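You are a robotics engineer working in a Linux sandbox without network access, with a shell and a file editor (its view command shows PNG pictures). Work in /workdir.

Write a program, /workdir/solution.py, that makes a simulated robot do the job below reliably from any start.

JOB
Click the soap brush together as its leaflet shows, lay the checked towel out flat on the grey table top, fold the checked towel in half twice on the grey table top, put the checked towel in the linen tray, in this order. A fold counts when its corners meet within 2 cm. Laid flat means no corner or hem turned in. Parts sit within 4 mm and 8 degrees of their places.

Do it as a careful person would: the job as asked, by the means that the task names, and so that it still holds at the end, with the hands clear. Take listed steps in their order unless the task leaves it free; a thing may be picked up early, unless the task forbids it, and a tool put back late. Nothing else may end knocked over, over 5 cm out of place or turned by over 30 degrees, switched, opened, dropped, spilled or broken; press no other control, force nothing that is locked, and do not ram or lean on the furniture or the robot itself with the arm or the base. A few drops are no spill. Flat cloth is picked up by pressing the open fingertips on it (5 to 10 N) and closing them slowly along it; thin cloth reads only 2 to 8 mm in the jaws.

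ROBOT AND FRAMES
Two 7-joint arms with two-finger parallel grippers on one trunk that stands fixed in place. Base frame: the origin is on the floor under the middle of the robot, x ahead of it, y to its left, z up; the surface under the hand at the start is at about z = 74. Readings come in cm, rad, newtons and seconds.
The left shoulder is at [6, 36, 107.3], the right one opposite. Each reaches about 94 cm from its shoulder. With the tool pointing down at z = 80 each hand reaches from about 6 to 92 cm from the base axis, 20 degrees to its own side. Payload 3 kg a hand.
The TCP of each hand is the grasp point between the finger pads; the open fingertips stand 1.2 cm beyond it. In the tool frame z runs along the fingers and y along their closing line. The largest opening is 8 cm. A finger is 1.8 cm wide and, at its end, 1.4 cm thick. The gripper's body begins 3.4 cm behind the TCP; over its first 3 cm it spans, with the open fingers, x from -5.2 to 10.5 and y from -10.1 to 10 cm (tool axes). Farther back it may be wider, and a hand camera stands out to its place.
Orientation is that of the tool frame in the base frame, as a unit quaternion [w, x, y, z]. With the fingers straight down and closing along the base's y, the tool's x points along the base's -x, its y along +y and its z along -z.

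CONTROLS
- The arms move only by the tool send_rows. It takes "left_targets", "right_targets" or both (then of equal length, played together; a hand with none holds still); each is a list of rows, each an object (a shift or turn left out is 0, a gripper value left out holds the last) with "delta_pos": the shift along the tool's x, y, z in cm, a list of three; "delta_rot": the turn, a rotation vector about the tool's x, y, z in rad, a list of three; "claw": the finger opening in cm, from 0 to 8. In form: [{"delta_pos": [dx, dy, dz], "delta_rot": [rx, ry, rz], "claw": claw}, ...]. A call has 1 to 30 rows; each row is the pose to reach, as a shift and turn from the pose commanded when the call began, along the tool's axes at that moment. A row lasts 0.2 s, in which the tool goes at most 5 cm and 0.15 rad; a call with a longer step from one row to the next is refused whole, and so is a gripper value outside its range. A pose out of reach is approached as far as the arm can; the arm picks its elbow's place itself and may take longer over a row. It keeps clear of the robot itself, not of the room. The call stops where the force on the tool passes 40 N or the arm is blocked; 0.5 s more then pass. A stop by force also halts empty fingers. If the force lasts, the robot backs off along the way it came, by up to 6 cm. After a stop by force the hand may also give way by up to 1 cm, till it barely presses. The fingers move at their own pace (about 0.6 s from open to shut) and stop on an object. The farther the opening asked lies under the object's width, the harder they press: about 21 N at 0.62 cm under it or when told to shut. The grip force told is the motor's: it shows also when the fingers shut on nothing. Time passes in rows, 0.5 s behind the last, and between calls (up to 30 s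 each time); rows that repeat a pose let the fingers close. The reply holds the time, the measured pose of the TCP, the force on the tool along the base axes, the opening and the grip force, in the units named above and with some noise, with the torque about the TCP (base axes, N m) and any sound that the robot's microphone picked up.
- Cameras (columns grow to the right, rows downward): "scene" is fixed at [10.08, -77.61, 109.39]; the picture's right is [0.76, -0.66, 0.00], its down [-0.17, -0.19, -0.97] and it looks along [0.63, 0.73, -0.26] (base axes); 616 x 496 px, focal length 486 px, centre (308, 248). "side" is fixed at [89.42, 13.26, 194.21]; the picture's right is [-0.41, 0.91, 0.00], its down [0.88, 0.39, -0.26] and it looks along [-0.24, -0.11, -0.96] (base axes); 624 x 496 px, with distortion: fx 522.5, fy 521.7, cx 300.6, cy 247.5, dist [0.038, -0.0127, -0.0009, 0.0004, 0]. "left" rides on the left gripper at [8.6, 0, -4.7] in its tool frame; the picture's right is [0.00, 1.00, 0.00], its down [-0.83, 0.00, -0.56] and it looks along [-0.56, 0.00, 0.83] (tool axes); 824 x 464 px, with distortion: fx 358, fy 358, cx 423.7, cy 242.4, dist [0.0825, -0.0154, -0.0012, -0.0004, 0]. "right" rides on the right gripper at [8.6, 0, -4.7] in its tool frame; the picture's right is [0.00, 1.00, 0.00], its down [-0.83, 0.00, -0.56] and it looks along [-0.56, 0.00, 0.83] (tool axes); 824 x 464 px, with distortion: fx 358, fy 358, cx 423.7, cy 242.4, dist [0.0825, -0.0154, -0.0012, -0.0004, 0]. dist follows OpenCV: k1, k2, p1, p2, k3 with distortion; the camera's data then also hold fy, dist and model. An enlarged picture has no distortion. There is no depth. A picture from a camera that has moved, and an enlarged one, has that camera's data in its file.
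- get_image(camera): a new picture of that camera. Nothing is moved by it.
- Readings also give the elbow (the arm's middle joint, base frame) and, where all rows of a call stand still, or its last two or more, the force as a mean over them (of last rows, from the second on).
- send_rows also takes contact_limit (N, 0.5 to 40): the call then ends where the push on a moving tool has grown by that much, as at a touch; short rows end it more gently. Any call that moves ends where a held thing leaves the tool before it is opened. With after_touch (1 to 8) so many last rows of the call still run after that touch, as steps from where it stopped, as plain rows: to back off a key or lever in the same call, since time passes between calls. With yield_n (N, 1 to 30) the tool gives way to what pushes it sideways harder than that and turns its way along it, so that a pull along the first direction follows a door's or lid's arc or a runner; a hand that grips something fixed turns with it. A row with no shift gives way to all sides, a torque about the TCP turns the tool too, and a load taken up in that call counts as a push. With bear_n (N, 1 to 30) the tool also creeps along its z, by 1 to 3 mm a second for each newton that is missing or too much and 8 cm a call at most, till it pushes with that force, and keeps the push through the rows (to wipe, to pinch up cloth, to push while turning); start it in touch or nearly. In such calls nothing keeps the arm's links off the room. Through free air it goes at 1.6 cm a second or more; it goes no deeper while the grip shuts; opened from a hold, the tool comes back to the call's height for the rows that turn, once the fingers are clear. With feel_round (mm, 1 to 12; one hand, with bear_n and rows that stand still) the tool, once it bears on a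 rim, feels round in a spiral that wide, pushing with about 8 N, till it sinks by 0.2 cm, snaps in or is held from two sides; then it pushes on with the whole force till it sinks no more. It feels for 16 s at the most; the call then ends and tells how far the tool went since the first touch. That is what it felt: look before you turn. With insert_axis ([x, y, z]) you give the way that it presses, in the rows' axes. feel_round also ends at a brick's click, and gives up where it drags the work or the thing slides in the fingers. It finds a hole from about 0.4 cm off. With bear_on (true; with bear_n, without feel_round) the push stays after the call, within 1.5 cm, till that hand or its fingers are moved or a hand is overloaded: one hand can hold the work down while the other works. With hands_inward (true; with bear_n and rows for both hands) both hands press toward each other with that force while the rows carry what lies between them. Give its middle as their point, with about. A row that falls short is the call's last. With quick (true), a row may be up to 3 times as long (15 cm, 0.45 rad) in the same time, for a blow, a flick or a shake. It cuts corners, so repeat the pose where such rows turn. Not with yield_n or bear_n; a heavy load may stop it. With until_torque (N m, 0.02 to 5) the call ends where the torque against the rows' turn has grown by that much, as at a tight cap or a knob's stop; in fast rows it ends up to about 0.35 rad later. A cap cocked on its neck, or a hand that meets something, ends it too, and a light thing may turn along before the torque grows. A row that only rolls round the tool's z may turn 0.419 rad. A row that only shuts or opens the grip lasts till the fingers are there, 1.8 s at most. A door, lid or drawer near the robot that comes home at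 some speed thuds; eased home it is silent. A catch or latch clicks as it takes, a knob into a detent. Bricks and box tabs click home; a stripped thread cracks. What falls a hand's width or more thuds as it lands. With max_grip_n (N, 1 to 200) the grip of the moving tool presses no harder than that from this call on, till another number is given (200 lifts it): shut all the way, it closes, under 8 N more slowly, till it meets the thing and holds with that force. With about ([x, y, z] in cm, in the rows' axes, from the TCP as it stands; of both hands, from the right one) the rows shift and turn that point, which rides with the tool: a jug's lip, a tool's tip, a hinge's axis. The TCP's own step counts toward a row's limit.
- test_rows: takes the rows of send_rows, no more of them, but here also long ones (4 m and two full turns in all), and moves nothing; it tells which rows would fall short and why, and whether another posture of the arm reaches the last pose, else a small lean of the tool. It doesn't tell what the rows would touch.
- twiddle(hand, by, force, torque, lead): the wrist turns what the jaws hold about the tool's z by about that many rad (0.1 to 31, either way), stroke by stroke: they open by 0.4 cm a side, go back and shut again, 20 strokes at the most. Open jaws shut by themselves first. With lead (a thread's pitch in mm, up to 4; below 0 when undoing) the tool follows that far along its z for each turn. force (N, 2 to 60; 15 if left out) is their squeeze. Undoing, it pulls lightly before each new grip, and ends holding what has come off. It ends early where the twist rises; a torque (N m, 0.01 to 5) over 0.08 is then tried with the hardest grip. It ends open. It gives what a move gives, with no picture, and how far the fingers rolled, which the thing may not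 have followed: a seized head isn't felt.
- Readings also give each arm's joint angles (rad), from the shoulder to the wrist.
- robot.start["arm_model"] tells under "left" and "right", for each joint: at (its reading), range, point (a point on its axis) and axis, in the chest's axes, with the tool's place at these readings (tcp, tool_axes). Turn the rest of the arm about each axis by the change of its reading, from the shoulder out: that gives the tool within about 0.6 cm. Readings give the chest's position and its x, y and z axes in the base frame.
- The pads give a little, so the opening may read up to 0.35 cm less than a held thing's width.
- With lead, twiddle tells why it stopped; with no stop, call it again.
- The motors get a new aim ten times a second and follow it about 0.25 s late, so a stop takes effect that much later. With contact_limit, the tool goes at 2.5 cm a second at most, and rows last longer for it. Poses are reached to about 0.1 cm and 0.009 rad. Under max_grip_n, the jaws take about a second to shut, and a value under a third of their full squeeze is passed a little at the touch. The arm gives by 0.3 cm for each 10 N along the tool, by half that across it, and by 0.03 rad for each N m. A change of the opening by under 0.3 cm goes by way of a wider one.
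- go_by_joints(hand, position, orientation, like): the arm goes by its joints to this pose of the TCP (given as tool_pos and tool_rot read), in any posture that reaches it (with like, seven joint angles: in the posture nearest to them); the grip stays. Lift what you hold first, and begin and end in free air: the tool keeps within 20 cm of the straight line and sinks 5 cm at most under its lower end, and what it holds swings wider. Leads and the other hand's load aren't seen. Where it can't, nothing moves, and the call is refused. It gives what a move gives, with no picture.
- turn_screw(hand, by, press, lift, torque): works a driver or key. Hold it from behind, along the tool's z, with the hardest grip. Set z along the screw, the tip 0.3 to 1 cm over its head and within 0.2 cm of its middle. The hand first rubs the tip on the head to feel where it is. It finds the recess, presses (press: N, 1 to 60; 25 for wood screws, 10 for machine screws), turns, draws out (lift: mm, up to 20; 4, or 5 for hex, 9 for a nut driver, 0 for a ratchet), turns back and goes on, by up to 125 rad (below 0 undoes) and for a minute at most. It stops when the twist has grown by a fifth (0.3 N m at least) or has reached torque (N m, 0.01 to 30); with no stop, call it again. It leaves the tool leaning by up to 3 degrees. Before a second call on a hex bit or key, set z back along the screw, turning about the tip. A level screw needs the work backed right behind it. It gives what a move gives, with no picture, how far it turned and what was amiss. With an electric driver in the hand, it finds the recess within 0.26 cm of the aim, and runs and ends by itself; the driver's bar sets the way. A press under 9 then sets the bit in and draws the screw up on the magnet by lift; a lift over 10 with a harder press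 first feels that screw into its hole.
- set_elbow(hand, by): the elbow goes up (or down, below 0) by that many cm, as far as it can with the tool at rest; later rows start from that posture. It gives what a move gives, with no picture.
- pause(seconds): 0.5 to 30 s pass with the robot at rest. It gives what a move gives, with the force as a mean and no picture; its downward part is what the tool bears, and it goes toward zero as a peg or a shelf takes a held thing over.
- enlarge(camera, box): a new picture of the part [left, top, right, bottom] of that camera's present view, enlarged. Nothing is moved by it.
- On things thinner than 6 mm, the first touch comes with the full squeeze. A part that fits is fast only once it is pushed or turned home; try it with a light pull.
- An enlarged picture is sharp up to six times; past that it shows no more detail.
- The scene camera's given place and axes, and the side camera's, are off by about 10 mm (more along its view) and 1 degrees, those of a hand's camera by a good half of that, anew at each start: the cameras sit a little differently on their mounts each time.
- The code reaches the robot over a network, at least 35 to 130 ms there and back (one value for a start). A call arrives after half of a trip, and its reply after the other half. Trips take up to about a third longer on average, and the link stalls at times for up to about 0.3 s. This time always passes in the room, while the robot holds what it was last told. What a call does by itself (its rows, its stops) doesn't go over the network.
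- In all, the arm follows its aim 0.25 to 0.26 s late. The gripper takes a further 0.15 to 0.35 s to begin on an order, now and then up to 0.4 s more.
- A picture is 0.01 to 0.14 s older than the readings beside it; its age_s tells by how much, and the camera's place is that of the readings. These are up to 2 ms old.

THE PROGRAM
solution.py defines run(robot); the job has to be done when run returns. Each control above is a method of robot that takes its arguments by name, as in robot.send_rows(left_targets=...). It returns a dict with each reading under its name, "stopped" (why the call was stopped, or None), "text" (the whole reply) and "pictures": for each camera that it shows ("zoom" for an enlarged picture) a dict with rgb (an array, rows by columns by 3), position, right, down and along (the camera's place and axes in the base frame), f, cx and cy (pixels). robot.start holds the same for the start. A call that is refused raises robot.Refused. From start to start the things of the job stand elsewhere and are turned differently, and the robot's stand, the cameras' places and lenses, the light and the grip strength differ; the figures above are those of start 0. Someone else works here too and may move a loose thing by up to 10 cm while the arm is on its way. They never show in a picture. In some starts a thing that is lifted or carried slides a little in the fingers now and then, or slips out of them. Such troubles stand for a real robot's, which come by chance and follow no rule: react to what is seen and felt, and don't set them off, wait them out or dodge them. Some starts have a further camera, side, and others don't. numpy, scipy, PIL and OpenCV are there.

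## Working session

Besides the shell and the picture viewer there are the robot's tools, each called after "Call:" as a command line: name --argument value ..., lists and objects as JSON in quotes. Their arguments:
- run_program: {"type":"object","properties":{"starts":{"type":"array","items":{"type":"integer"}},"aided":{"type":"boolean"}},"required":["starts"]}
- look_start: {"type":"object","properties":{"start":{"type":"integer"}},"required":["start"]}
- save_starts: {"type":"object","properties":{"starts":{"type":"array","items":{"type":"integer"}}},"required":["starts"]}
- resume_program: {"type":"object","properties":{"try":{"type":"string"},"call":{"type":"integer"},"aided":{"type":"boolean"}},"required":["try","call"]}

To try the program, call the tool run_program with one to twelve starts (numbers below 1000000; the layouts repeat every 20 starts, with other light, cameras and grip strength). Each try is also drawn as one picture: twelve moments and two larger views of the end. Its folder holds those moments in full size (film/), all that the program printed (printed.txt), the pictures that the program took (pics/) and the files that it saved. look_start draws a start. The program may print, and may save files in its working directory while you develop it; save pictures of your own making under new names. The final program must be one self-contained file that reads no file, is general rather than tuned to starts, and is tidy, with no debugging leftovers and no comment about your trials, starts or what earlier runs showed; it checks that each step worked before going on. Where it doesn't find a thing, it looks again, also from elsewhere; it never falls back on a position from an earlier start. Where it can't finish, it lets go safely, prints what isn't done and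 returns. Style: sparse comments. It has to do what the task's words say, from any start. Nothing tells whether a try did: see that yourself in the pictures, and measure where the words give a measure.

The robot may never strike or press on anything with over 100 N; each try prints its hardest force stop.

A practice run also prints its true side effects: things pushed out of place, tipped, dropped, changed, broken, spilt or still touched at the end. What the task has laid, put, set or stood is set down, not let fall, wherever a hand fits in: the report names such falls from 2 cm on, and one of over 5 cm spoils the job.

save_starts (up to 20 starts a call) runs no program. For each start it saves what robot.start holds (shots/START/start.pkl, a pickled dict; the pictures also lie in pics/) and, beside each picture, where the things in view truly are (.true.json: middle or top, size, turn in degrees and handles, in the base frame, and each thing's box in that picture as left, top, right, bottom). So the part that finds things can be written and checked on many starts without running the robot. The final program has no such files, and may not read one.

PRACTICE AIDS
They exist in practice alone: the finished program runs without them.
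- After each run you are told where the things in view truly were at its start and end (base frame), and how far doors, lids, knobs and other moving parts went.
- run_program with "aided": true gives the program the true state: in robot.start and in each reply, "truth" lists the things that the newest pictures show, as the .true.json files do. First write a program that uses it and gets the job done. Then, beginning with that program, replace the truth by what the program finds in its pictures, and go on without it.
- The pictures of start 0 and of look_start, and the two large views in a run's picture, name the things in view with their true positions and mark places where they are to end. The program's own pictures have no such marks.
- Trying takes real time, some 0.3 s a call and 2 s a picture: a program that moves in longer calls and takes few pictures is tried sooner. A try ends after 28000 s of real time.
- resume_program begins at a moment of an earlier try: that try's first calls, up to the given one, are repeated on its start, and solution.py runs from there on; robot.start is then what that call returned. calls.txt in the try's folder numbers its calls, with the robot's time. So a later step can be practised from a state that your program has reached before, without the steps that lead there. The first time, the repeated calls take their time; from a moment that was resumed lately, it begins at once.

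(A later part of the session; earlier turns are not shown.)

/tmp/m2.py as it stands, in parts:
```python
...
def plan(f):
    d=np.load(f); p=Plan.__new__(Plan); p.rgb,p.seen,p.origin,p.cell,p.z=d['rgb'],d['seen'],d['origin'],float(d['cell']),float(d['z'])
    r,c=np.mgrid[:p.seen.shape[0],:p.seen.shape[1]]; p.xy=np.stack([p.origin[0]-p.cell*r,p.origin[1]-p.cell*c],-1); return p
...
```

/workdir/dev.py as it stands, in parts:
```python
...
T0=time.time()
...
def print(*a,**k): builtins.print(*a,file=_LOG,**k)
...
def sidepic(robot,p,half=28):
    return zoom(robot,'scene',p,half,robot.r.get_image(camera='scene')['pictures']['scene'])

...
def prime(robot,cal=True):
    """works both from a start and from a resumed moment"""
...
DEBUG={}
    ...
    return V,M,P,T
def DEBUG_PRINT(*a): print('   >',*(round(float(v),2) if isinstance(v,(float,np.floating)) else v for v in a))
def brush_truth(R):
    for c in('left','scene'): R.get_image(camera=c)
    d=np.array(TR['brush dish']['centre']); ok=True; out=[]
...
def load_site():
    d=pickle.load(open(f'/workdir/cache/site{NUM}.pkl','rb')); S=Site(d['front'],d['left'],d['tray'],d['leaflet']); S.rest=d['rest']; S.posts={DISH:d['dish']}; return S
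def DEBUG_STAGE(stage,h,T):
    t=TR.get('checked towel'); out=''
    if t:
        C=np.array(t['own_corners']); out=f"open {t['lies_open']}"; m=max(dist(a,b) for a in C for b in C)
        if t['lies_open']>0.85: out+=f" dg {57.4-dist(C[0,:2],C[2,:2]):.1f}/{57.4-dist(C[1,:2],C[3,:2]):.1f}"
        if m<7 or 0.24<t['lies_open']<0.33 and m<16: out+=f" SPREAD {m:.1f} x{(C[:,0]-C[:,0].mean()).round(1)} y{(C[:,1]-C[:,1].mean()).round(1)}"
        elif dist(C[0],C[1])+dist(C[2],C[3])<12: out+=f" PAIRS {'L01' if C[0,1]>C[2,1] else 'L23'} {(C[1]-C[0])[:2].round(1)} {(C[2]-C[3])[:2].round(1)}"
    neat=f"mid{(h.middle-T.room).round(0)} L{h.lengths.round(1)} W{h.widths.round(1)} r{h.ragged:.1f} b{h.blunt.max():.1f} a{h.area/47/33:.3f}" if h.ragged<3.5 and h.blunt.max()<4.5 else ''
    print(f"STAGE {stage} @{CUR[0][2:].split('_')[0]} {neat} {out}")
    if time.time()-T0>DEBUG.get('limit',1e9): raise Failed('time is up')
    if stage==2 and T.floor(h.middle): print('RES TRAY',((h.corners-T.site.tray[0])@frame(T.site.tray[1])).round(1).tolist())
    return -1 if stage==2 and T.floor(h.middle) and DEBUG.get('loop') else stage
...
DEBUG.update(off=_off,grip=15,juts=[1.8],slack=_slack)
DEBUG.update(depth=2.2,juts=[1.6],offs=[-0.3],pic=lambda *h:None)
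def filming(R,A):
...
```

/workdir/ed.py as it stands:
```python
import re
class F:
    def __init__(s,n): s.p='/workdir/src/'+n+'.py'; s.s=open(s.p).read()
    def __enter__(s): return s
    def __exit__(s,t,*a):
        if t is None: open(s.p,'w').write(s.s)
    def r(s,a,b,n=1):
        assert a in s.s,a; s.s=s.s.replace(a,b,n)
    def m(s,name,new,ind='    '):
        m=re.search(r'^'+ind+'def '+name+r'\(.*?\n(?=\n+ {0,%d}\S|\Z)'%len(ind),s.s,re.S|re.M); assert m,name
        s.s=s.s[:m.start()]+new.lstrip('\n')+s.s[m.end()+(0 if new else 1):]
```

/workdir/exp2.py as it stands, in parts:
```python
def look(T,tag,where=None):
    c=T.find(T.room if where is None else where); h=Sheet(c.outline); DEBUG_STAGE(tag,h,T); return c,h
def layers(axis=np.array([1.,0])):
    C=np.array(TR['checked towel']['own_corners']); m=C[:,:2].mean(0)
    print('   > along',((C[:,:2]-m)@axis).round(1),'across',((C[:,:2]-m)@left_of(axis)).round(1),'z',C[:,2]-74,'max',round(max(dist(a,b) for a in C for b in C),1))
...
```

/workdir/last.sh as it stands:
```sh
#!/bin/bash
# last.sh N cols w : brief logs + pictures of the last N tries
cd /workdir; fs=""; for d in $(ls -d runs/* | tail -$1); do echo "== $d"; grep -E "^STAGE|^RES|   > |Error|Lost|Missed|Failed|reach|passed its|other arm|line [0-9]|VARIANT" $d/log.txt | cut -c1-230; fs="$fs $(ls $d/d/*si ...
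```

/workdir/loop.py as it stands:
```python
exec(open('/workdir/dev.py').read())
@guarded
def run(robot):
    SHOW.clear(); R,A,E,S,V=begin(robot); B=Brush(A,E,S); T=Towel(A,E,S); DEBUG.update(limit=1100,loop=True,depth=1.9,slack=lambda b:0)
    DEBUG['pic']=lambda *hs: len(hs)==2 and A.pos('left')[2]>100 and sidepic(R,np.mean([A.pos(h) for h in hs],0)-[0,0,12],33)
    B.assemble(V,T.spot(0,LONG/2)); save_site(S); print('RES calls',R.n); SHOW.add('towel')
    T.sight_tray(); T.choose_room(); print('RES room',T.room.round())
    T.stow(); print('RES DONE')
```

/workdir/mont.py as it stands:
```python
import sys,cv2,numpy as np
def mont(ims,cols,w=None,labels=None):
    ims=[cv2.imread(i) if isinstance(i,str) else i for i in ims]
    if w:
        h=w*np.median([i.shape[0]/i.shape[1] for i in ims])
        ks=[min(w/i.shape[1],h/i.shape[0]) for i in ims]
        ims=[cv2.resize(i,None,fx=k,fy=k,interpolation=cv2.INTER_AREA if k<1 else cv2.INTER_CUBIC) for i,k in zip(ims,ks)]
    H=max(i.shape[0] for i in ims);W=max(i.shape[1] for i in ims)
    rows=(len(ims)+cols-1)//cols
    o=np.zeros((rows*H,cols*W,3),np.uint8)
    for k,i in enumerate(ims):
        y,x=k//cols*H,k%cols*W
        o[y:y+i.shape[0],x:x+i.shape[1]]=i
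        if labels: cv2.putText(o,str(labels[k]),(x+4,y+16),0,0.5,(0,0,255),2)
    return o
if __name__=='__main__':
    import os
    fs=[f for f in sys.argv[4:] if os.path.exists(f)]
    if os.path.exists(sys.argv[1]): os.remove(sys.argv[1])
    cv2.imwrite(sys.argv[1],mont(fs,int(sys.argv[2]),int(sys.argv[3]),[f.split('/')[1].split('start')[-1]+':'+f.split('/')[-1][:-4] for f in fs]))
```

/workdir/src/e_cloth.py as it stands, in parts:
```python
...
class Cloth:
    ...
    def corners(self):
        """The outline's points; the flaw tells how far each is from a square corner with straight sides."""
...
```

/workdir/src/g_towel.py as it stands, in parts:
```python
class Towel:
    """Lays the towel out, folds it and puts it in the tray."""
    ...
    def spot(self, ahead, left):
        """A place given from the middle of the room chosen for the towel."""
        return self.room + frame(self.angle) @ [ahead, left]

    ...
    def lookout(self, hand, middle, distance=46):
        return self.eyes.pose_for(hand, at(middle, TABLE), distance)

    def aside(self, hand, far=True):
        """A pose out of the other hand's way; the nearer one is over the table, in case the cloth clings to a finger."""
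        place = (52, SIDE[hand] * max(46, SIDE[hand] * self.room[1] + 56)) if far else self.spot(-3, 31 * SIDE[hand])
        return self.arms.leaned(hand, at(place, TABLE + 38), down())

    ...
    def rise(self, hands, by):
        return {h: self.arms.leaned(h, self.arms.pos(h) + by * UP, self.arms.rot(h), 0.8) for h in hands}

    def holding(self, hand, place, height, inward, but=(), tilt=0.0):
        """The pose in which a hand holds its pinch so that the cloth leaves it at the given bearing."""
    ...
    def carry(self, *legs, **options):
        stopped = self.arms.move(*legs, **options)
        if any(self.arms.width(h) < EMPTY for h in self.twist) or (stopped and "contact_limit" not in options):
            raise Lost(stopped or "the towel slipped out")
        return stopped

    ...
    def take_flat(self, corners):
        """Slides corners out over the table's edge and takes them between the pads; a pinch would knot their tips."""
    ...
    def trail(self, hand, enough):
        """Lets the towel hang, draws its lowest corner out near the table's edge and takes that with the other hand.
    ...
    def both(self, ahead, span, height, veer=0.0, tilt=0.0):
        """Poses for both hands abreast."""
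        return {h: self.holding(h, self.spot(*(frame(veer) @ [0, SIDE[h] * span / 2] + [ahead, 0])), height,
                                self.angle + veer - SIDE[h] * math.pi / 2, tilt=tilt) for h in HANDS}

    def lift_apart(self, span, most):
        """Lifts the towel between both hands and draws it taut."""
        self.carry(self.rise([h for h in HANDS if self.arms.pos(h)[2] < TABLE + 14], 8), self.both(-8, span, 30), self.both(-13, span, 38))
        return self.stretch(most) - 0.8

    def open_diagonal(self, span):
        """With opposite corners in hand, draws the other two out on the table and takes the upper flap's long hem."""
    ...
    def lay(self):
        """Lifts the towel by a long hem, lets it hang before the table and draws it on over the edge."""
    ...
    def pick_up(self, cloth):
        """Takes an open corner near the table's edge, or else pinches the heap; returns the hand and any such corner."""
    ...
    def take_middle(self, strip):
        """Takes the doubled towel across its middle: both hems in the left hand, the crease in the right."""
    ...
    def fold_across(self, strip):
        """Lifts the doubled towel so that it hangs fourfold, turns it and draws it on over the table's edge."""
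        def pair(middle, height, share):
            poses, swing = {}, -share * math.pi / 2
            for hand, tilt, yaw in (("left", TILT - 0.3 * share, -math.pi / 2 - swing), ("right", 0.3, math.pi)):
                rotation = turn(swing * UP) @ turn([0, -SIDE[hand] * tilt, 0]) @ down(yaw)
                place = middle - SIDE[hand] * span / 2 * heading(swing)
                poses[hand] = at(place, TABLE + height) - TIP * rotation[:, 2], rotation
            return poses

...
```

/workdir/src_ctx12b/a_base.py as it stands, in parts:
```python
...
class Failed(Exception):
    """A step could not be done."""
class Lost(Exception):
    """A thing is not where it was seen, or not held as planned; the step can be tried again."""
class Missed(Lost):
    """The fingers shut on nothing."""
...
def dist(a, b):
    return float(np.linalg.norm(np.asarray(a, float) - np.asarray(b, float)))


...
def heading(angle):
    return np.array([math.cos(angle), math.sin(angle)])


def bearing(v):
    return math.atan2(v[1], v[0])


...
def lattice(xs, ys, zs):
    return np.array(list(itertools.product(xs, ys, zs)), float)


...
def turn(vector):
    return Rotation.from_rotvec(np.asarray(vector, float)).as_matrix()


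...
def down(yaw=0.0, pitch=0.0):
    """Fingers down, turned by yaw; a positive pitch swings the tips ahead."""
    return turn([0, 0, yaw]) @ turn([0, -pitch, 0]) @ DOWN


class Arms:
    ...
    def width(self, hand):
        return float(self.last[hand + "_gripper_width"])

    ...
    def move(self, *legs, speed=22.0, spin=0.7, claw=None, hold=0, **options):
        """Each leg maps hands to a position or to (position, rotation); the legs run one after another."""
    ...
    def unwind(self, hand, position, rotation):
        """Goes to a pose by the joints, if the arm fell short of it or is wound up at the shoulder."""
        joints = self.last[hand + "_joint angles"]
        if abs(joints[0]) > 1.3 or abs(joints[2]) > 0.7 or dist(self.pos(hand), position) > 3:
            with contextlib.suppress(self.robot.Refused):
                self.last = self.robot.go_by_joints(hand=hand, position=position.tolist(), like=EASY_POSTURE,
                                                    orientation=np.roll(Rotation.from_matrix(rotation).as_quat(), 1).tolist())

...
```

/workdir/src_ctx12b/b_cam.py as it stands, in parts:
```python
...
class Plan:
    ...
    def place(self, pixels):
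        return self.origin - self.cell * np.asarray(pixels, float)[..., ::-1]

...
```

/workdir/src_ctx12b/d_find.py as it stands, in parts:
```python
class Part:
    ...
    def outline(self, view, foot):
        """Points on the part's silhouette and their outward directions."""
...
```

```bash
cd /workdir && cp -r src src_ctx13 && python3 - <<'E'
from ed import F
with F('g_towel') as f:
    f.m('peek','''
    def peek(self, hand, place, cost):
        """The corner of least cost about a place, if it points to the table's edge and no cloth hangs over that."""
        pose = self.lookout(hand, place + [0, 13 * SIDE[hand]], 41)
        self.arms.move(self.rise([hand], 10 * (self.arms.pos(hand)[2] < TABLE + 14)), {hand: pose}, claw={hand: 8})
        self.arms.unwind(hand, *pose)
        cloth = self.see(hand, place + [6, 0], (18, 26))
        corner = min(cloth.corners(), key=cost, default=None)
        DEBUG_PRINT("corner", corner and (corner.place - place).round(), corner and round(bearing(corner.inward), 1), corner and corner.flaw)
        if corner is None or corner.inward[0] < 0.3:
            return None
        near = cloth.outline[np.abs(cloth.outline[:, 1] - place[1]) < 15, 0]
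        return None if (near < self.site.front + 0.5).any() else corner
''')
    f.m('take_corner','''
    def take_corner(self, hand, place, cost, pulls, ease):
        """The other hand pulls on until a corner lies free about a place, and eases off; then this hand takes it."""
        for legs in pulls:
            self.carry(*legs, speed=18)
            corner = self.peek(hand, place, cost)
            if corner:
                self.carry(ease)
                with contextlib.suppress(Missed):
                    self.take_flat({hand: corner})
                    return corner
        raise Lost("no corner could be taken")
''')
E
grep -n "def pose_for" -A12 src/b_cam.py; grep -n "def look" -A25 src/b_cam.py
```

```text
199:    def pose_for(self, hand, target, distance, yaw=0.0, pitch=-0.45):
200-        """A pose from which the target is seen clear of the fingers, from as steep as the arm allows."""
201-        for lean in np.arange(pitch, 0.9, 0.05):
202-            rotation = down(yaw, lean)
203-            position = np.asarray(target, float) - rotation @ (CAMERA + distance * self.SIGHT)
204-            if self.arms.extent(hand, position, rotation) < ARM_LENGTH - 3.0:
205-                break
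206-        return position, rotation
207-
208-    def look(self, hand, points=None):
209-        """A view from this hand, enlarged to the given points if there are any."""
210-        position, rotation = self.arms.pose(hand)
211-        if points is None:
208:    def look(self, hand, points=None):
209-        """A view from this hand, enlarged to the given points if there are any."""
210-        position, rotation = self.arms.pose(hand)
211-        if points is None:
212-            picture = self.robot.get_image(camera=hand)["pictures"][hand]
213-        else:
214-            picture, p0, r0 = self.first[hand]
215-            uv = View(picture, self.mounts[hand]).pixels((points - position) @ rotation @ r0.T + p0)
216-            size = np.array(picture["rgb"].shape[1::-1])
217-            low = np.clip(uv.min(0), 0, size - 80)
218-            high = np.clip(uv.max(0), low + 80, size)
219-            picture = self.robot.enlarge(camera=hand, box=[int(v) for v in (*low, *high)])["pictures"]["zoom"]
220-        view = View(picture, self.mounts[hand])
221-        for side in (-1, 1):
222-            inner = self.arms.width(hand) / 2 - 0.2
223-            finger = np.vstack([lattice((-1.1, 1.1), (inner, inner + 1.9), (-0.5, TIP + 0.1)),
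224-                                lattice((-1.3, 1.3), (inner, inner + 3.6), (-3.4,))])
225-            view.hide(finger * [1, side, 1] @ rotation.T + position)
226-        position, rotation = self.arms.pose(OTHER[hand])
227-        view.hide(lattice((-5, 5), (-10.5, 10.5), (-12, -3)) @ rotation.T + position)
228-        return view
```

```bash
cd /workdir && python3 - <<'E'
from ed import F
with F('g_towel') as f:
    f.m('take_corner','''
    def draw_out(self, hand, place, cost, pulls):
        """The other hand pulls on, step by step, until this one sees a free corner about a place."""
        for leg in pulls:
            self.carry(leg, speed=18)
            if corner := self.peek(hand, place, cost):
                return corner
        raise Missed("no corner lies free")
''')
    a=f.s.index("        path = [(-2, length + 4)"); b=f.s.index("    def span(self)")
    f.s=f.s[:a]+'''
        def over(run, sag):
            return {hand: self.holding(hand, start + run * way, max(length - sag, 4), inward)}

        self.carry(over(-1, -4), over(-1, 1), over(10, 4), over(24, 13), speed=18)
        corner = self.draw_out(other, start + [5, 0], lambda c: c.place @ way + 4 * c.flaw, (over(37, sag) for sag in (22, 15, 7)))
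        self.carry(over(33, length if length < enough else 33))
        if length < enough:
            self.release([hand])
            self.carry(self.rise([hand], 12), {hand: self.aside(hand, False)})
        self.take_flat({other: corner})
        return corner

'''+f.s[b:]
    f.r('''        self.carry({**self.both(brink + 23, span - 8, 6), **self.rise([hand], 12)})
        place = self.spot(brink + 5, 10 * SIDE[hand])
        self.take_corner(hand, place, lambda c: dist(c.place, place) + 6 * c.flaw)
''','''        place, ease = self.spot(brink + 5, 10 * SIDE[hand]), {**self.both(brink + 23, span - 8, 6), **self.rise([hand], 12)}
        self.take_flat({hand: self.draw_out(hand, place, lambda c: dist(c.place, place) + 6 * c.flaw, [ease])})
''')
    f.m('unravel','''
    def unravel(self, cloth):
        """From any heap, works its way hand over hand to two neighbouring corners and lays the towel out."""
        corner = self.pick_up(cloth)
        for count, enough in enumerate((52, 52, 52, 51, 50, 50, 0)):
            hand, = self.twist
            clean = corner and corner.flaw < 0.6 and self.arms.width(hand) < ONE_PLY
            try:
                corner = self.trail(hand, enough if count > 3 or clean else math.inf)
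                if len(self.twist) == 2:
                    span = self.lift_apart(44, 57)
                    DEBUG["pic"](*HANDS)
                    if span > LONG - 2:
                        self.open_diagonal(span)
                    return self.lay()
            except Missed:
                DEBUG_PRINT("missed")
                if not self.twist:
                    break
        raise Lost("no two corners could be taken")
''')
    f.r('''or else pinches the heap; returns the hand and any such corner."""''','''and returns it, or else pinches the heap."""''')
    f.r("                return hand, corner\n","                return corner\n")
    f.r("        return hand, None\n","        return None\n")
    f.r("corners[self.misses // 2:]","corners[self.misses % 4:]")
E
sed -n '/def trail/,/def span/p' src/g_towel.py; sed -n '/^def prime/,/^def guarded/p' dev.py | head -5; cat > solution.py <<'E'
exec(open('/workdir/dev.py').read()); exec(open('/workdir/exp2.py').read())
@guarded
def run(robot):
    R,A,E=prime(robot); T=Towel(A,E,load_site()); DEBUG.update(depth=1.9)
    c,h=look(T,'s',T.spot(-8,0))
    def shots():
        sidepic(R,(A.pos('left')+A.pos('right'))/2-[0,0,min(10,A.pos('left')[2]-76)],17); E.look('left')
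    rel,car=T.release,T.carry
    def release(*a,**k): shots(); rel(*a,**k); shots()
    def carry(*a,**k):
        car(*a,**k)
        if len(T.twist)==2 and A.pos('left')[2]>90: shots(); layers()
    T.release,T.carry=release,carry
    T.fold_across(h); look(T,'b'); layers()
E
grep -n "^22[5-9] " runs/158_start119/calls.txt | cut -c1-100
```

```text
    def trail(self, hand, enough):
        """Lets the towel hang, draws its lowest corner out near the table's edge and takes that with the other hand.

        The first hand holds on only if the towel hung long enough.
        """
        side, other = SIDE[hand], OTHER[hand]
        start, inward = np.array([self.site.brink + 1, side * max(side * self.room[1] - 10, -12)]), -side * math.pi / 2
        post, way = np.array([54, start[1] - 36 * side]), heading(0.45 * side)
        watch = self.arms.leaned(other, at(post, TABLE + 30), down(bearing(start + [8, 0] - post), 0.75))
        poses = {hand: self.holding(hand, start + [8, 0], 59, inward), other: watch}
        self.arms.move(self.rise(HANDS, 15), poses, claw={other: 8}, hold=2)
        for h, pose in poses.items():
            self.arms.unwind(h, *pose)
        length = self.hang_length(hand)
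        DEBUG_PRINT("hang", hand[0], length)

        def over(run, sag):
            return {hand: self.holding(hand, start + run * way, max(length - sag, 4), inward)}

        self.carry(over(-1, -4), over(-1, 1), over(10, 4), over(24, 13), speed=18)
        corner = self.draw_out(other, start + [5, 0], lambda c: c.place @ way + 4 * c.flaw, (over(37, sag) for sag in (22, 15, 7)))
        self.carry(over(33, length if length < enough else 33))
        if length < enough:
            self.release([hand])
            self.carry(self.rise([hand], 12), {hand: self.aside(hand, False)})
        self.take_flat({other: corner})
        return corner

    def span(self):
def prime(robot,cal=True):
    """works both from a start and from a resumed moment"""
    import lay
    TR.update(lay.layout(NUM)); TR.update(json.load(open('/workdir/cache/leaf.json')).get(str(NUM%20),{}))
    hook(); R=Spy(robot)
225:225 427.1 s send_rows
226:226 430.9 s send_rows
227:227 432.4 s send_rows
228:228 436.0 s send_rows
229:229 437.2 s send_rows
```

Call:
resume_program --try "158_start119" --call 228 --aided true

```text
start 119: the program ran to its end; ended at 504 s after 44 calls; force stops 0; side effects: none; picture: runs/159_start119/film.png
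truly, at the start (base frame, cm): brush dish middle [82.0, 11.7, 75.0], turned 114.0 degrees; bristle head middle [58.4, 31.6, 76.1], turned -90.0 degrees; brush seal middle [83.3, 28.8, 74.9], turned -125.0 degrees; soap chamber middle [70.7, 13.5, 76.2], turned 113.0 degrees; push top middle [62.0, 24.0, 74.9], turned 41.0 degrees; checked towel middle [72.6, -1.7, 75.9], its own corners [[69.1, 10.2, 74.1], [76.8, 2.4, 74.1], [79.7, -0.7, 74.1], [63.6, -15.9, 74.1]], 24% lying open; grey table top top [82.7, -4.8, 74.0], turned -90.0 degrees; linen tray top [73.9, -39.5, 74.6], turned -94.0 degrees; ring rest middle [83.3, 28.8, 74.3], turned -125.0 degrees
truly, at the end (base frame, cm): brush dish middle [70.5, 38.1, 75.0], turned 110.0 degrees; bristle head middle [70.5, 38.1, 76.9], turned -90.0 degrees; brush seal middle [70.5, 38.1, 77.9], turned -117.0 degrees; soap chamber middle [70.5, 38.1, 80.4], turned 57.0 degrees; push top middle [70.5, 38.1, 82.9], turned 41.0 degrees; checked towel middle [66.4, -0.3, 74.5], its own corners [[56.3, 9.1, 74.1], [57.9, 9.2, 74.2], [55.0, 7.6, 74.1], [54.6, 6.9, 74.2]], 25% lying open; grey table top top [82.7, -4.8, 74.0], turned -90.0 degrees; linen tray top [73.9, -39.5, 74.6], turned -94.0 degrees; ring rest middle [83.2, 28.5, 74.3], turned -126.0 degrees
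```

```bash
cd /workdir && grep -E "^STAGE|   > |Error" runs/159_start119/log.txt | cut -c1-200; python3 mont.py v/a.jpg 4 470 $(ls runs/159_start119/d/*.png | tail -n +4 | while read f; do python3 -c "
import json,sys; d=json.load(open('$f'[:-4]+'.json')); 
if 'scene' in '$f' and d['f']>700 or 'left' in '$f': print('$f')"; done)
```

```text
STAGE s @006 mid[-9. -0.] L[47.7 47.3] W[17.1 17.1] r0.9 b0.5 a0.517 open 0.5 PAIRS L23 [-0.1  0.5] [-0.3  0.4]
   > JUT 1.6
   > jut 1.47 0.09
   > OFF -0.3
   > pinched l 0.28
   > pinched r 0.43
   > along [-0.1  0.2 -0.8  0.9] across [-0.  -1.3  1.8 -0.3] z [6.2 6.6 5.8 5.4] max 3.4
   > along [ 0.9 -0.2 -0.1 -0.7] across [ 0.8  0.2 -0.1 -0.9] z [8.2 9.7 5.  4.9] max 4.9
STAGE b @040 mid[-5.  1.] L[24.2 23.2] W[18.1 16.7] r0.9 b1.5 a0.261 open 0.25 SPREAD 4.0 x[ 0.4  2.  -0.9 -1.3] y[ 0.9  1.  -0.6 -1.3]
   > along [ 0.4  2.  -0.9 -1.3] across [ 0.9  1.  -0.6 -1.3] z [0.1 0.2 0.1 0.2] max 4.0
```

View /workdir/v/a.jpg

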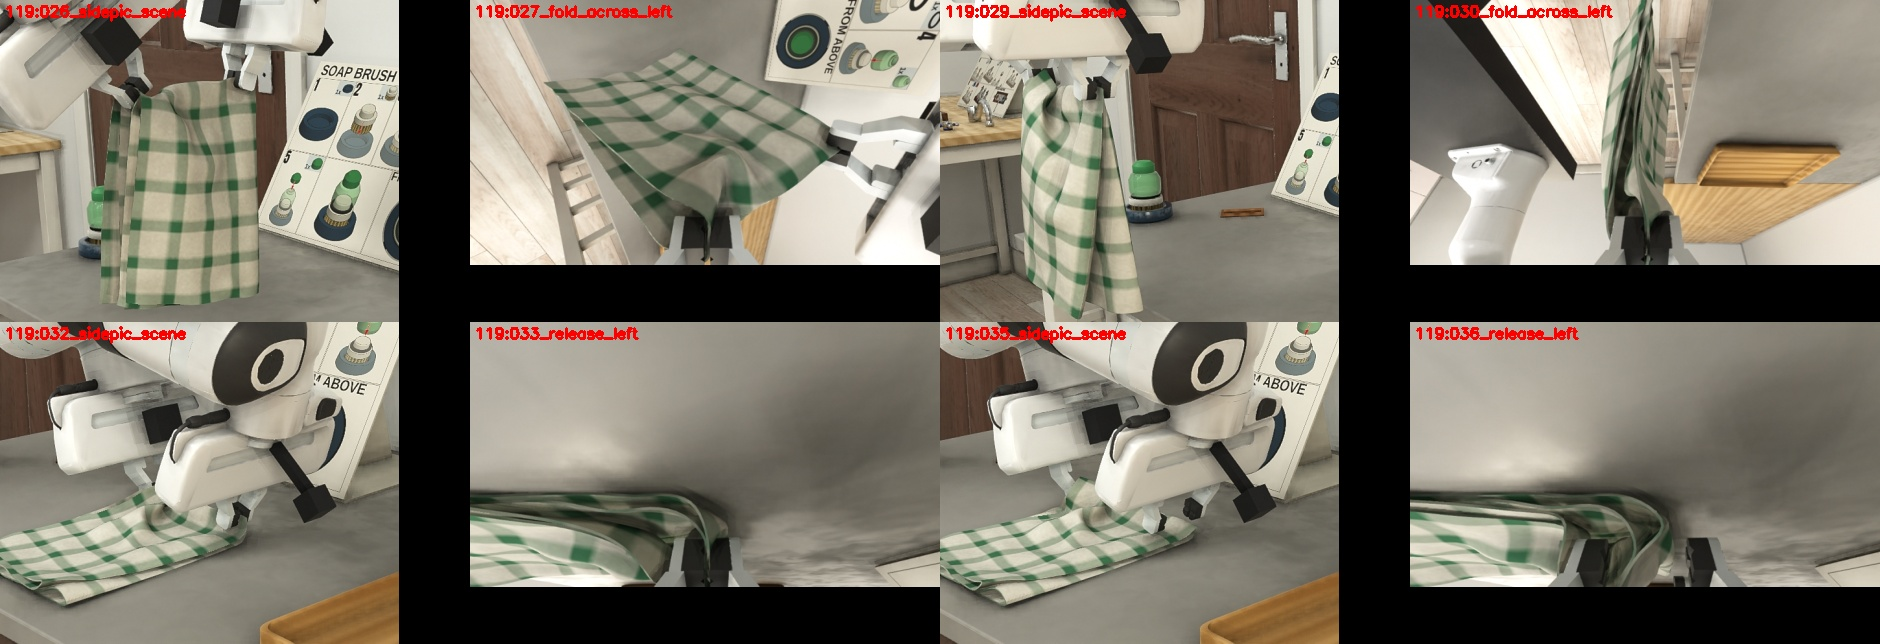

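```bash
cd /workdir && cat > exp3.py <<'E'
def across(R,T,strip,twist=0.0,tilt1=0.4,pitch=0.0,opening=4.0,low=1.5,path=((-8,7),(7,6),(19,4)),slack=0.8,pics=True):
    A=T.arms; self=T
    def shots(tag):
        if pics: sidepic(R,(A.pos('left')+A.pos('right'))/2-[0,0,min(10,A.pos('left')[2]-76)],17); T.eyes.look('left')
        else: own(R)
        layers()
    def pair(middle,height,share,back=0.0):
        poses,swing={},-share*math.pi/2
        for hand,tilt,yaw in (("left",TILT+(tilt1-TILT)*share,-math.pi/2-twist*swing),("right",0.3,math.pi)):
            rotation=turn([0,back,0])@turn(swing*UP)@turn([0,-SIDE[hand]*tilt,0])@down(yaw)
            place=middle-SIDE[hand]*span/2*heading(swing)
            poses[hand]=at(place,TABLE+height)-TIP*rotation[:,2],rotation
        return poses
    taken=self.take_middle(strip)
    span,brink=self.span()-slack,np.array([self.site.brink,max(taken[1],-3)])
    self.carry(pair(taken+[1,0],7,0),pair(taken+[2,0],27,0),speed=13)
    self.carry(*(pair(taken+k*(brink-[8,0]-taken),27,k) for k in (0.25,0.5,0.75,1)),hold=3); shots('hang')
    self.carry(*(pair(brink+[run,0],height,1,pitch*(run>0)) for run,height in (*path,(25.5,low))),speed=13); shots('laid')
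    self.release(HANDS,opening)
    self.arms.move(*({h:self.arms.pos(h)+[0,out*SIDE[h],up] for h in HANDS} for out,up in ((3,0.5),(8,12))),speed=12)
    return look(T,'b')
E
cat > solution.py <<'E'
for _g in('dev','exp2','exp3'): exec(open(f'/workdir/{_g}.py').read())
@guarded
def run(robot):
    R,A,E=prime(robot); T=Towel(A,E,load_site()); DEBUG.update(offs=[0])
    c,h=look(T,'s',T.spot(-8,0)); across(R,T,h)
E
cat > shots.sh <<'E'
#!/bin/bash
cd /workdir; fs=""; for d in $(ls -d runs/* | tail -$1); do echo "== $d"; grep -E "^STAGE [^s]|   > |Error|Lost|reach|passed its|other arm|line [0-9]|VARIANT" $d/log.txt | cut -c1-200 | sed 's/   > //' | tr -s ' ' | tr '\n' ';'; echo; fs="$fs $(python3 -c "
import json,glob
print(*[f for f in sorted(glob.glob('$d/d/*.png'))[3:] if ('scene' in f and json.load(open(f[:-4]+'.json'))['f']>700) or 'left.png' in f],sorted(glob.glob('$d/d/*plan.jpg'))[-1])")"; done; python3 mont.py v/a.jpg ${2:-5} ${3:-380} $fs; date
E
chmod +x shots.sh
```

```text
(no output)
```

Call:
resume_program --try "158_start119" --call 228 --aided true

```text
start 119: the program ran to its end; ended at 508 s after 39 calls; force stops 0; side effects: none; picture: runs/160_start119/film.png
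truly, at the start (base frame, cm): brush dish middle [82.0, 11.7, 75.0], turned 114.0 degrees; bristle head middle [58.4, 31.6, 76.1], turned -90.0 degrees; brush seal middle [83.3, 28.8, 74.9], turned -125.0 degrees; soap chamber middle [70.7, 13.5, 76.2], turned 113.0 degrees; push top middle [62.0, 24.0, 74.9], turned 41.0 degrees; checked towel middle [72.6, -1.7, 75.9], its own corners [[69.1, 10.2, 74.1], [76.8, 2.4, 74.1], [79.7, -0.7, 74.1], [63.6, -15.9, 74.1]], 24% lying open; grey table top top [82.7, -4.8, 74.0], turned -90.0 degrees; linen tray top [73.9, -39.5, 74.6], turned -94.0 degrees; ring rest middle [83.3, 28.8, 74.3], turned -125.0 degrees
truly, at the end (base frame, cm): brush dish middle [70.5, 38.1, 75.0], turned 110.0 degrees; bristle head middle [70.5, 38.1, 76.9], turned -90.0 degrees; brush seal middle [70.5, 38.1, 77.9], turned -117.0 degrees; soap chamber middle [70.5, 38.1, 80.4], turned 57.0 degrees; push top middle [70.5, 38.1, 82.9], turned 41.0 degrees; checked towel middle [66.3, -0.3, 74.4], its own corners [[54.6, 7.2, 74.1], [54.4, 6.5, 74.2], [57.4, 10.2, 74.1], [56.8, 9.1, 74.2]], 28% lying open; grey table top top [82.7, -4.8, 74.0], turned -90.0 degrees; linen tray top [73.9, -39.5, 74.6], turned -94.0 degrees; ring rest middle [83.2, 28.5, 74.3], turned -126.0 degrees
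```

```bash
cd /workdir && ./shots.sh 1 3 560
```

```text
== runs/160_start119
JUT 1.6;jut 1.55 0.21;OFF 0;pinched l 0.29;pinched r 0.43;along [ 0.5 -1.7 0.7 0.5] across [-0.4 -0.4 1.3 -0.4] z [6. 6.2 6.6 5.6] max 3.0;along [-1.2 -1.4 1.7 1. ] across [-1. -1.8 1.9 0.8] z [0.1 0.2 0.1 0.2] max 4.8;STAGE b @037 mid[-5. 1.] L[24.2 24.7] W[19.2 17.1] r1.9 b2.5 a0.283 open 0.28 SPREAD 4.8 x[-1.2 -1.4 1.6 1. ] y[-1. -1.8 1.9 0.8];
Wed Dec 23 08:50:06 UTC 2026
```

View /workdir/v/a.jpg

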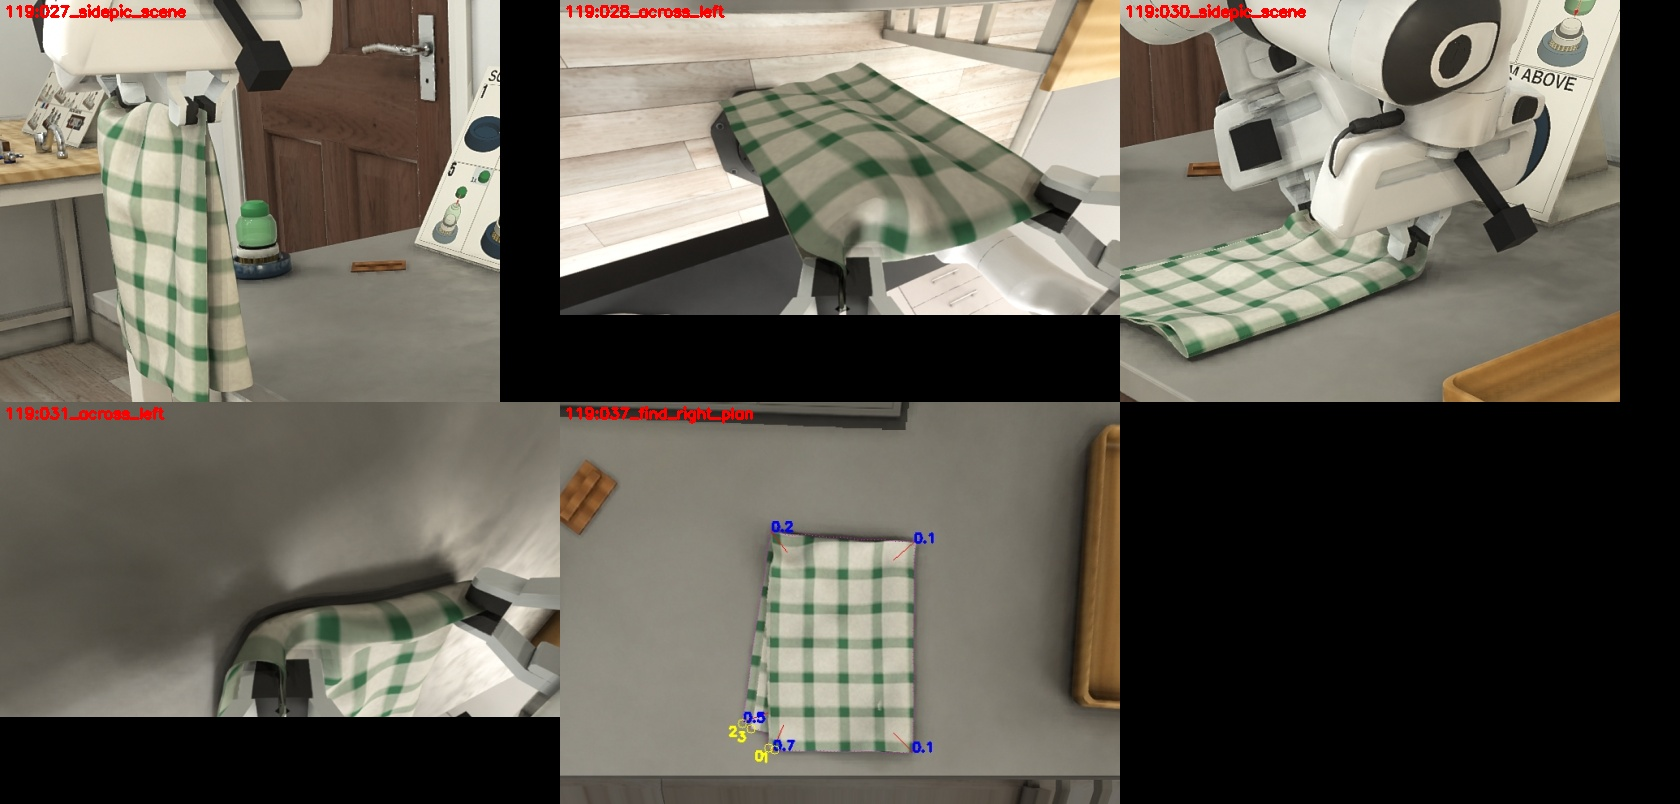

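```bash
cd /workdir && cat > solution.py <<'E'
for _g in('dev','exp2','exp3'): exec(open(f'/workdir/{_g}.py').read())
@guarded
def run(robot):
    R,A,E=prime(robot); T=Towel(A,E,load_site()); DEBUG.update(offs=[-1.2])
    c,h=look(T,'s',T.spot(-8,0)); across(R,T,h)
E
```

```text
(no output)
```

Call:
resume_program --try "158_start119" --call 228 --aided true

```text
start 119: the program ran to its end; ended at 512 s after 39 calls; force stops 0; side effects: none; picture: runs/161_start119/film.png
truly, at the start (base frame, cm): brush dish middle [82.0, 11.7, 75.0], turned 114.0 degrees; bristle head middle [58.4, 31.6, 76.1], turned -90.0 degrees; brush seal middle [83.3, 28.8, 74.9], turned -125.0 degrees; soap chamber middle [70.7, 13.5, 76.2], turned 113.0 degrees; push top middle [62.0, 24.0, 74.9], turned 41.0 degrees; checked towel middle [72.6, -1.7, 75.9], its own corners [[69.1, 10.2, 74.1], [76.8, 2.4, 74.1], [79.7, -0.7, 74.1], [63.6, -15.9, 74.1]], 24% lying open; grey table top top [82.7, -4.8, 74.0], turned -90.0 degrees; linen tray top [73.9, -39.5, 74.6], turned -94.0 degrees; ring rest middle [83.3, 28.8, 74.3], turned -125.0 degrees
truly, at the end (base frame, cm): brush dish middle [70.5, 38.1, 75.0], turned 110.0 degrees; bristle head middle [70.5, 38.1, 76.9], turned -90.0 degrees; brush seal middle [70.5, 38.1, 77.9], turned -117.0 degrees; soap chamber middle [70.5, 38.1, 80.4], turned 57.0 degrees; push top middle [70.5, 38.1, 82.9], turned 41.0 degrees; checked towel middle [66.7, 0.2, 74.4], its own corners [[56.3, 9.4, 74.3], [56.1, 8.8, 74.5], [57.1, 9.8, 74.1], [56.7, 9.1, 74.2]], 26% lying open; grey table top top [82.7, -4.8, 74.0], turned -90.0 degrees; linen tray top [73.9, -39.5, 74.6], turned -94.0 degrees; ring rest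 middle [83.2, 28.5, 74.3], turned -126.0 degrees
```

Call:
resume_program --try "126_start79" --call 215 --aided true

```text
start 79: the program ran to its end; ended at 442 s after 39 calls; force stops 0; side effects: none; picture: runs/162_start79/film.png
truly, at the start (base frame, cm): brush dish middle [82.0, 11.7, 75.0], turned 114.0 degrees; bristle head middle [58.4, 31.6, 76.1], turned -90.0 degrees; brush seal middle [83.3, 28.8, 74.9], turned -125.0 degrees; soap chamber middle [70.7, 13.5, 76.2], turned 113.0 degrees; push top middle [62.0, 24.0, 74.9], turned 41.0 degrees; checked towel middle [72.6, -1.7, 75.9], its own corners [[69.1, 10.2, 74.1], [76.8, 2.4, 74.1], [79.7, -0.7, 74.1], [63.6, -15.9, 74.1]], 24% lying open; grey table top top [82.7, -4.8, 74.0], turned -90.0 degrees; linen tray top [73.9, -39.5, 74.6], turned -94.0 degrees; ring rest middle [83.3, 28.8, 74.3], turned -125.0 degrees; linen tray middle [73.9, -39.5, 75.4], turned -94.0 degrees
truly, at the end (base frame, cm): brush dish middle [70.4, 38.1, 75.0], turned 109.0 degrees; bristle head middle [70.3, 38.2, 76.9], turned -91.0 degrees; brush seal middle [70.3, 38.2, 77.9], turned -124.0 degrees; soap chamber middle [70.3, 38.2, 80.4], turned 170.0 degrees; push top middle [70.3, 38.2, 82.9], turned 41.0 degrees; checked towel middle [66.9, 0.4, 74.4], its own corners [[56.9, 9.6, 74.1], [58.5, 10.4, 74.4], [56.2, 9.5, 74.8], [56.3, 9.2, 74.1]], 26% lying open; grey table top top [82.7, -4.8, 74.0], turned -90.0 degrees; linen tray top [73.9, -39.5, 74.6], turned -94.0 degrees; ring rest middle [83.3, 28.8, 74.3], turned -125.0 degrees
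```

```bash
cd /workdir && ./shots.sh 2 5 360
```

```text
== runs/161_start119
JUT 1.6;jut 1.49 0.23;OFF -1.2;pinched l 0.27;pinched r 0.41;along [ 0.3 -1.9 1.3 0.4] across [ 1.2 0.9 -0.4 -1.7] z [8. 8.1 5.1 4.5] max 5.0;along [-0.3 -0.5 0.6 0.1] across [ 0.1 -0.5 0.5 -0.2] z [0.3 0.5 0.1 0.2] max 1.5;STAGE b @037 mid[-4. 1.] L[24. 23.8] W[17.1 16.6] r0.4 b0.7 a0.260 open 0.26 SPREAD 1.5 x[-0.2 -0.4 0.6 0.2] y[ 0.1 -0.5 0.5 -0.2];
== runs/162_start79
JUT 1.6;jut 1.3 -0.06;OFF -1.2;pinched l 0.28;pinched r 0.47;along [-0.1 0.3 -1.2 0.9] across [-1.3 -1.2 2. 0.6] z [5.2 6.1 8.3 7.7] max 4.7;along [-0.1 1.5 -0.8 -0.7] across [-0.1 0.7 -0.2 -0.5] z [0.1 0.4 0.8 0.1] max 2.5;STAGE b @037 mid[-4. 1.] L[24.2 23.8] W[17.9 17. ] r0.8 b1.1 a0.269 open 0.26 SPREAD 2.5 x[-0.1 1.5 -0.8 -0.7] y[-0.1 0.7 -0.2 -0.5];
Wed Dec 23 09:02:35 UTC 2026
```

View /workdir/v/a.jpg

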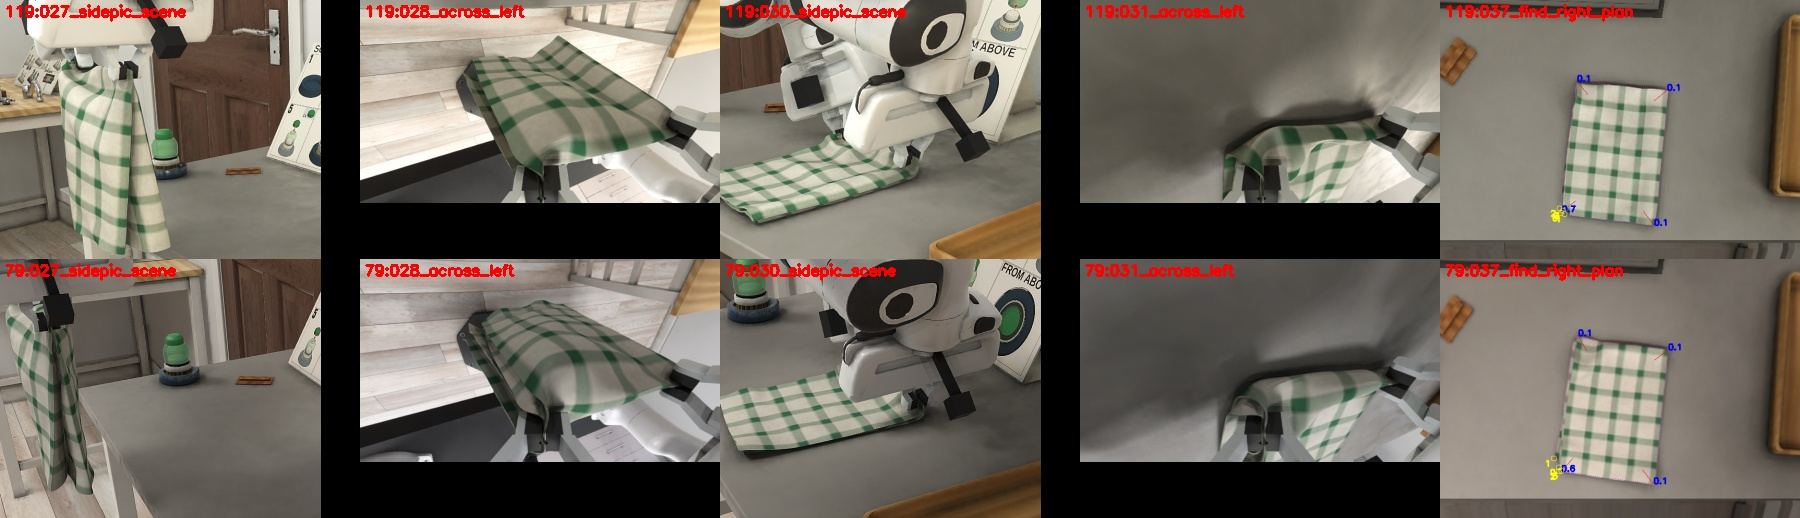

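```bash
cd /workdir && python3 - <<'E'
from ed import F
with F('g_towel') as f:
    f.r('''("left", TILT - 0.3 * share, -math.pi / 2 - swing)''','''("left", TILT - 0.26 * share, -math.pi / 2)''')
s=open('dev.py').read()
s=s.replace("DEBUG.update(depth=2.2,juts=[1.6],offs=[-0.3]","DEBUG.update(depth=1.9,juts=[1.6],offs=[-1.4]")
s=s.replace("    if time.time()-T0>DEBUG.get('limit'","    if t and 'SPREAD' in out: T.eyes.look('right',C.mean(0)+lattice((-6,6),(-6,6),(0,)))\n    if time.time()-T0>DEBUG.get('limit'")
s=s.replace("def DEBUG_PRINT(*a): print('   >',*(round(float(v),2) if isinstance(v,(float,np.floating)) else v for v in a))","""def DEBUG_PRINT(*a):
    print('   >',*(round(float(v),2) if isinstance(v,(float,np.floating)) else v for v in a))
    if a[0]=='hang' and time.time()-T0>DEBUG.get('limit',1e9): raise Failed('time is up')""")
s=s.replace("if time.time()-T0>DEBUG.get('limit',1e9): raise Failed('time is up')\n    if stage==2","if time.time()-T0>DEBUG.get('limit',1e9)+150*(stage in(0,1)): raise Failed('time is up')\n    if stage==2")
open('dev.py','w').write(s)
E
sed -i 's/limit=1100/limit=1150/' loop.py; cat > solution.py <<'E'
for _g in('dev','exp2','exp3'): exec(open(f'/workdir/{_g}.py').read())
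@guarded
def run(robot):
    R,A,E=prime(robot); T=Towel(A,E,load_site())
    c,h=look(T,'s',T.spot(0,-8)); T.unravel(c); look(T,'u')
E
python3 -c "exec(open('dev.py').read())"
```

```text
(no output)
```

Call:
resume_program --try "158_start119" --call 228 --aided true

```text
start 119: the program ran to its end; ended at 670 s after 102 calls; force stops 0; side effects: none; picture: runs/163_start119/film.png
truly, at the start (base frame, cm): brush dish middle [82.0, 11.7, 75.0], turned 114.0 degrees; bristle head middle [58.4, 31.6, 76.1], turned -90.0 degrees; brush seal middle [83.3, 28.8, 74.9], turned -125.0 degrees; soap chamber middle [70.7, 13.5, 76.2], turned 113.0 degrees; push top middle [62.0, 24.0, 74.9], turned 41.0 degrees; checked towel middle [72.6, -1.7, 75.9], its own corners [[69.1, 10.2, 74.1], [76.8, 2.4, 74.1], [79.7, -0.7, 74.1], [63.6, -15.9, 74.1]], 24% lying open; grey table top top [82.7, -4.8, 74.0], turned -90.0 degrees; linen tray top [73.9, -39.5, 74.6], turned -94.0 degrees; ring rest middle [83.3, 28.8, 74.3], turned -125.0 degrees
truly, at the end (base frame, cm): brush dish middle [70.5, 38.1, 75.0], turned 110.0 degrees; bristle head middle [70.5, 38.1, 76.9], turned -90.0 degrees; brush seal middle [70.5, 38.1, 77.9], turned -117.0 degrees; soap chamber middle [70.5, 38.1, 80.4], turned 57.0 degrees; push top middle [70.5, 38.1, 82.9], turned 41.0 degrees; checked towel middle [64.4, -0.7, 72.5], its own corners [[87.2, -17.1, 74.1], [86.6, 16.0, 74.7], [50.1, 15.8, 62.2], [50.9, -17.5, 63.1]], 77% lying open; grey table top top [82.7, -4.8, 74.0], turned -90.0 degrees; linen tray top [73.9, -39.5, 74.6], turned -94.0 degrees; ring rest middle [83.2, 28.5, 74.3], turned -126.0 degrees
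```

```bash
cd /workdir && ./last.sh 1 4 400 | tr -s ' ' | tr '\n' ';'
```

```text
== runs/163_start119;STAGE s @009 mid[-9. -0.] L[47.7 47.2] W[17. 17.1] r0.9 b0.5 a0.517 open 0.5 PAIRS L23 [-0.1 0.5] [-0.3 0.4]; > pinched l 0.25; > hang l 49.15; > corner [ 3. -1.] 1.1 0.19; > pinched r 0.3; > hang r 49.15; > corner [ 3. -1.] -0.9 0.18; > pinched l 0.19; > hang l 55.45; > corner [ 1. -2.] 0.7 0.26; > pinched r 0.17; > span 57.12; > weave -12.0 22.0; > corner [ -0. -17.] -0.0 0.14; > pinched l 0.2; > span 31.36;STAGE u @102 mid[-2. 0.] L[35. 35.5] W[33.3 33.1] r0.6 b0.2 a0.752 open 0.77;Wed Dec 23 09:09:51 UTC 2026;
```

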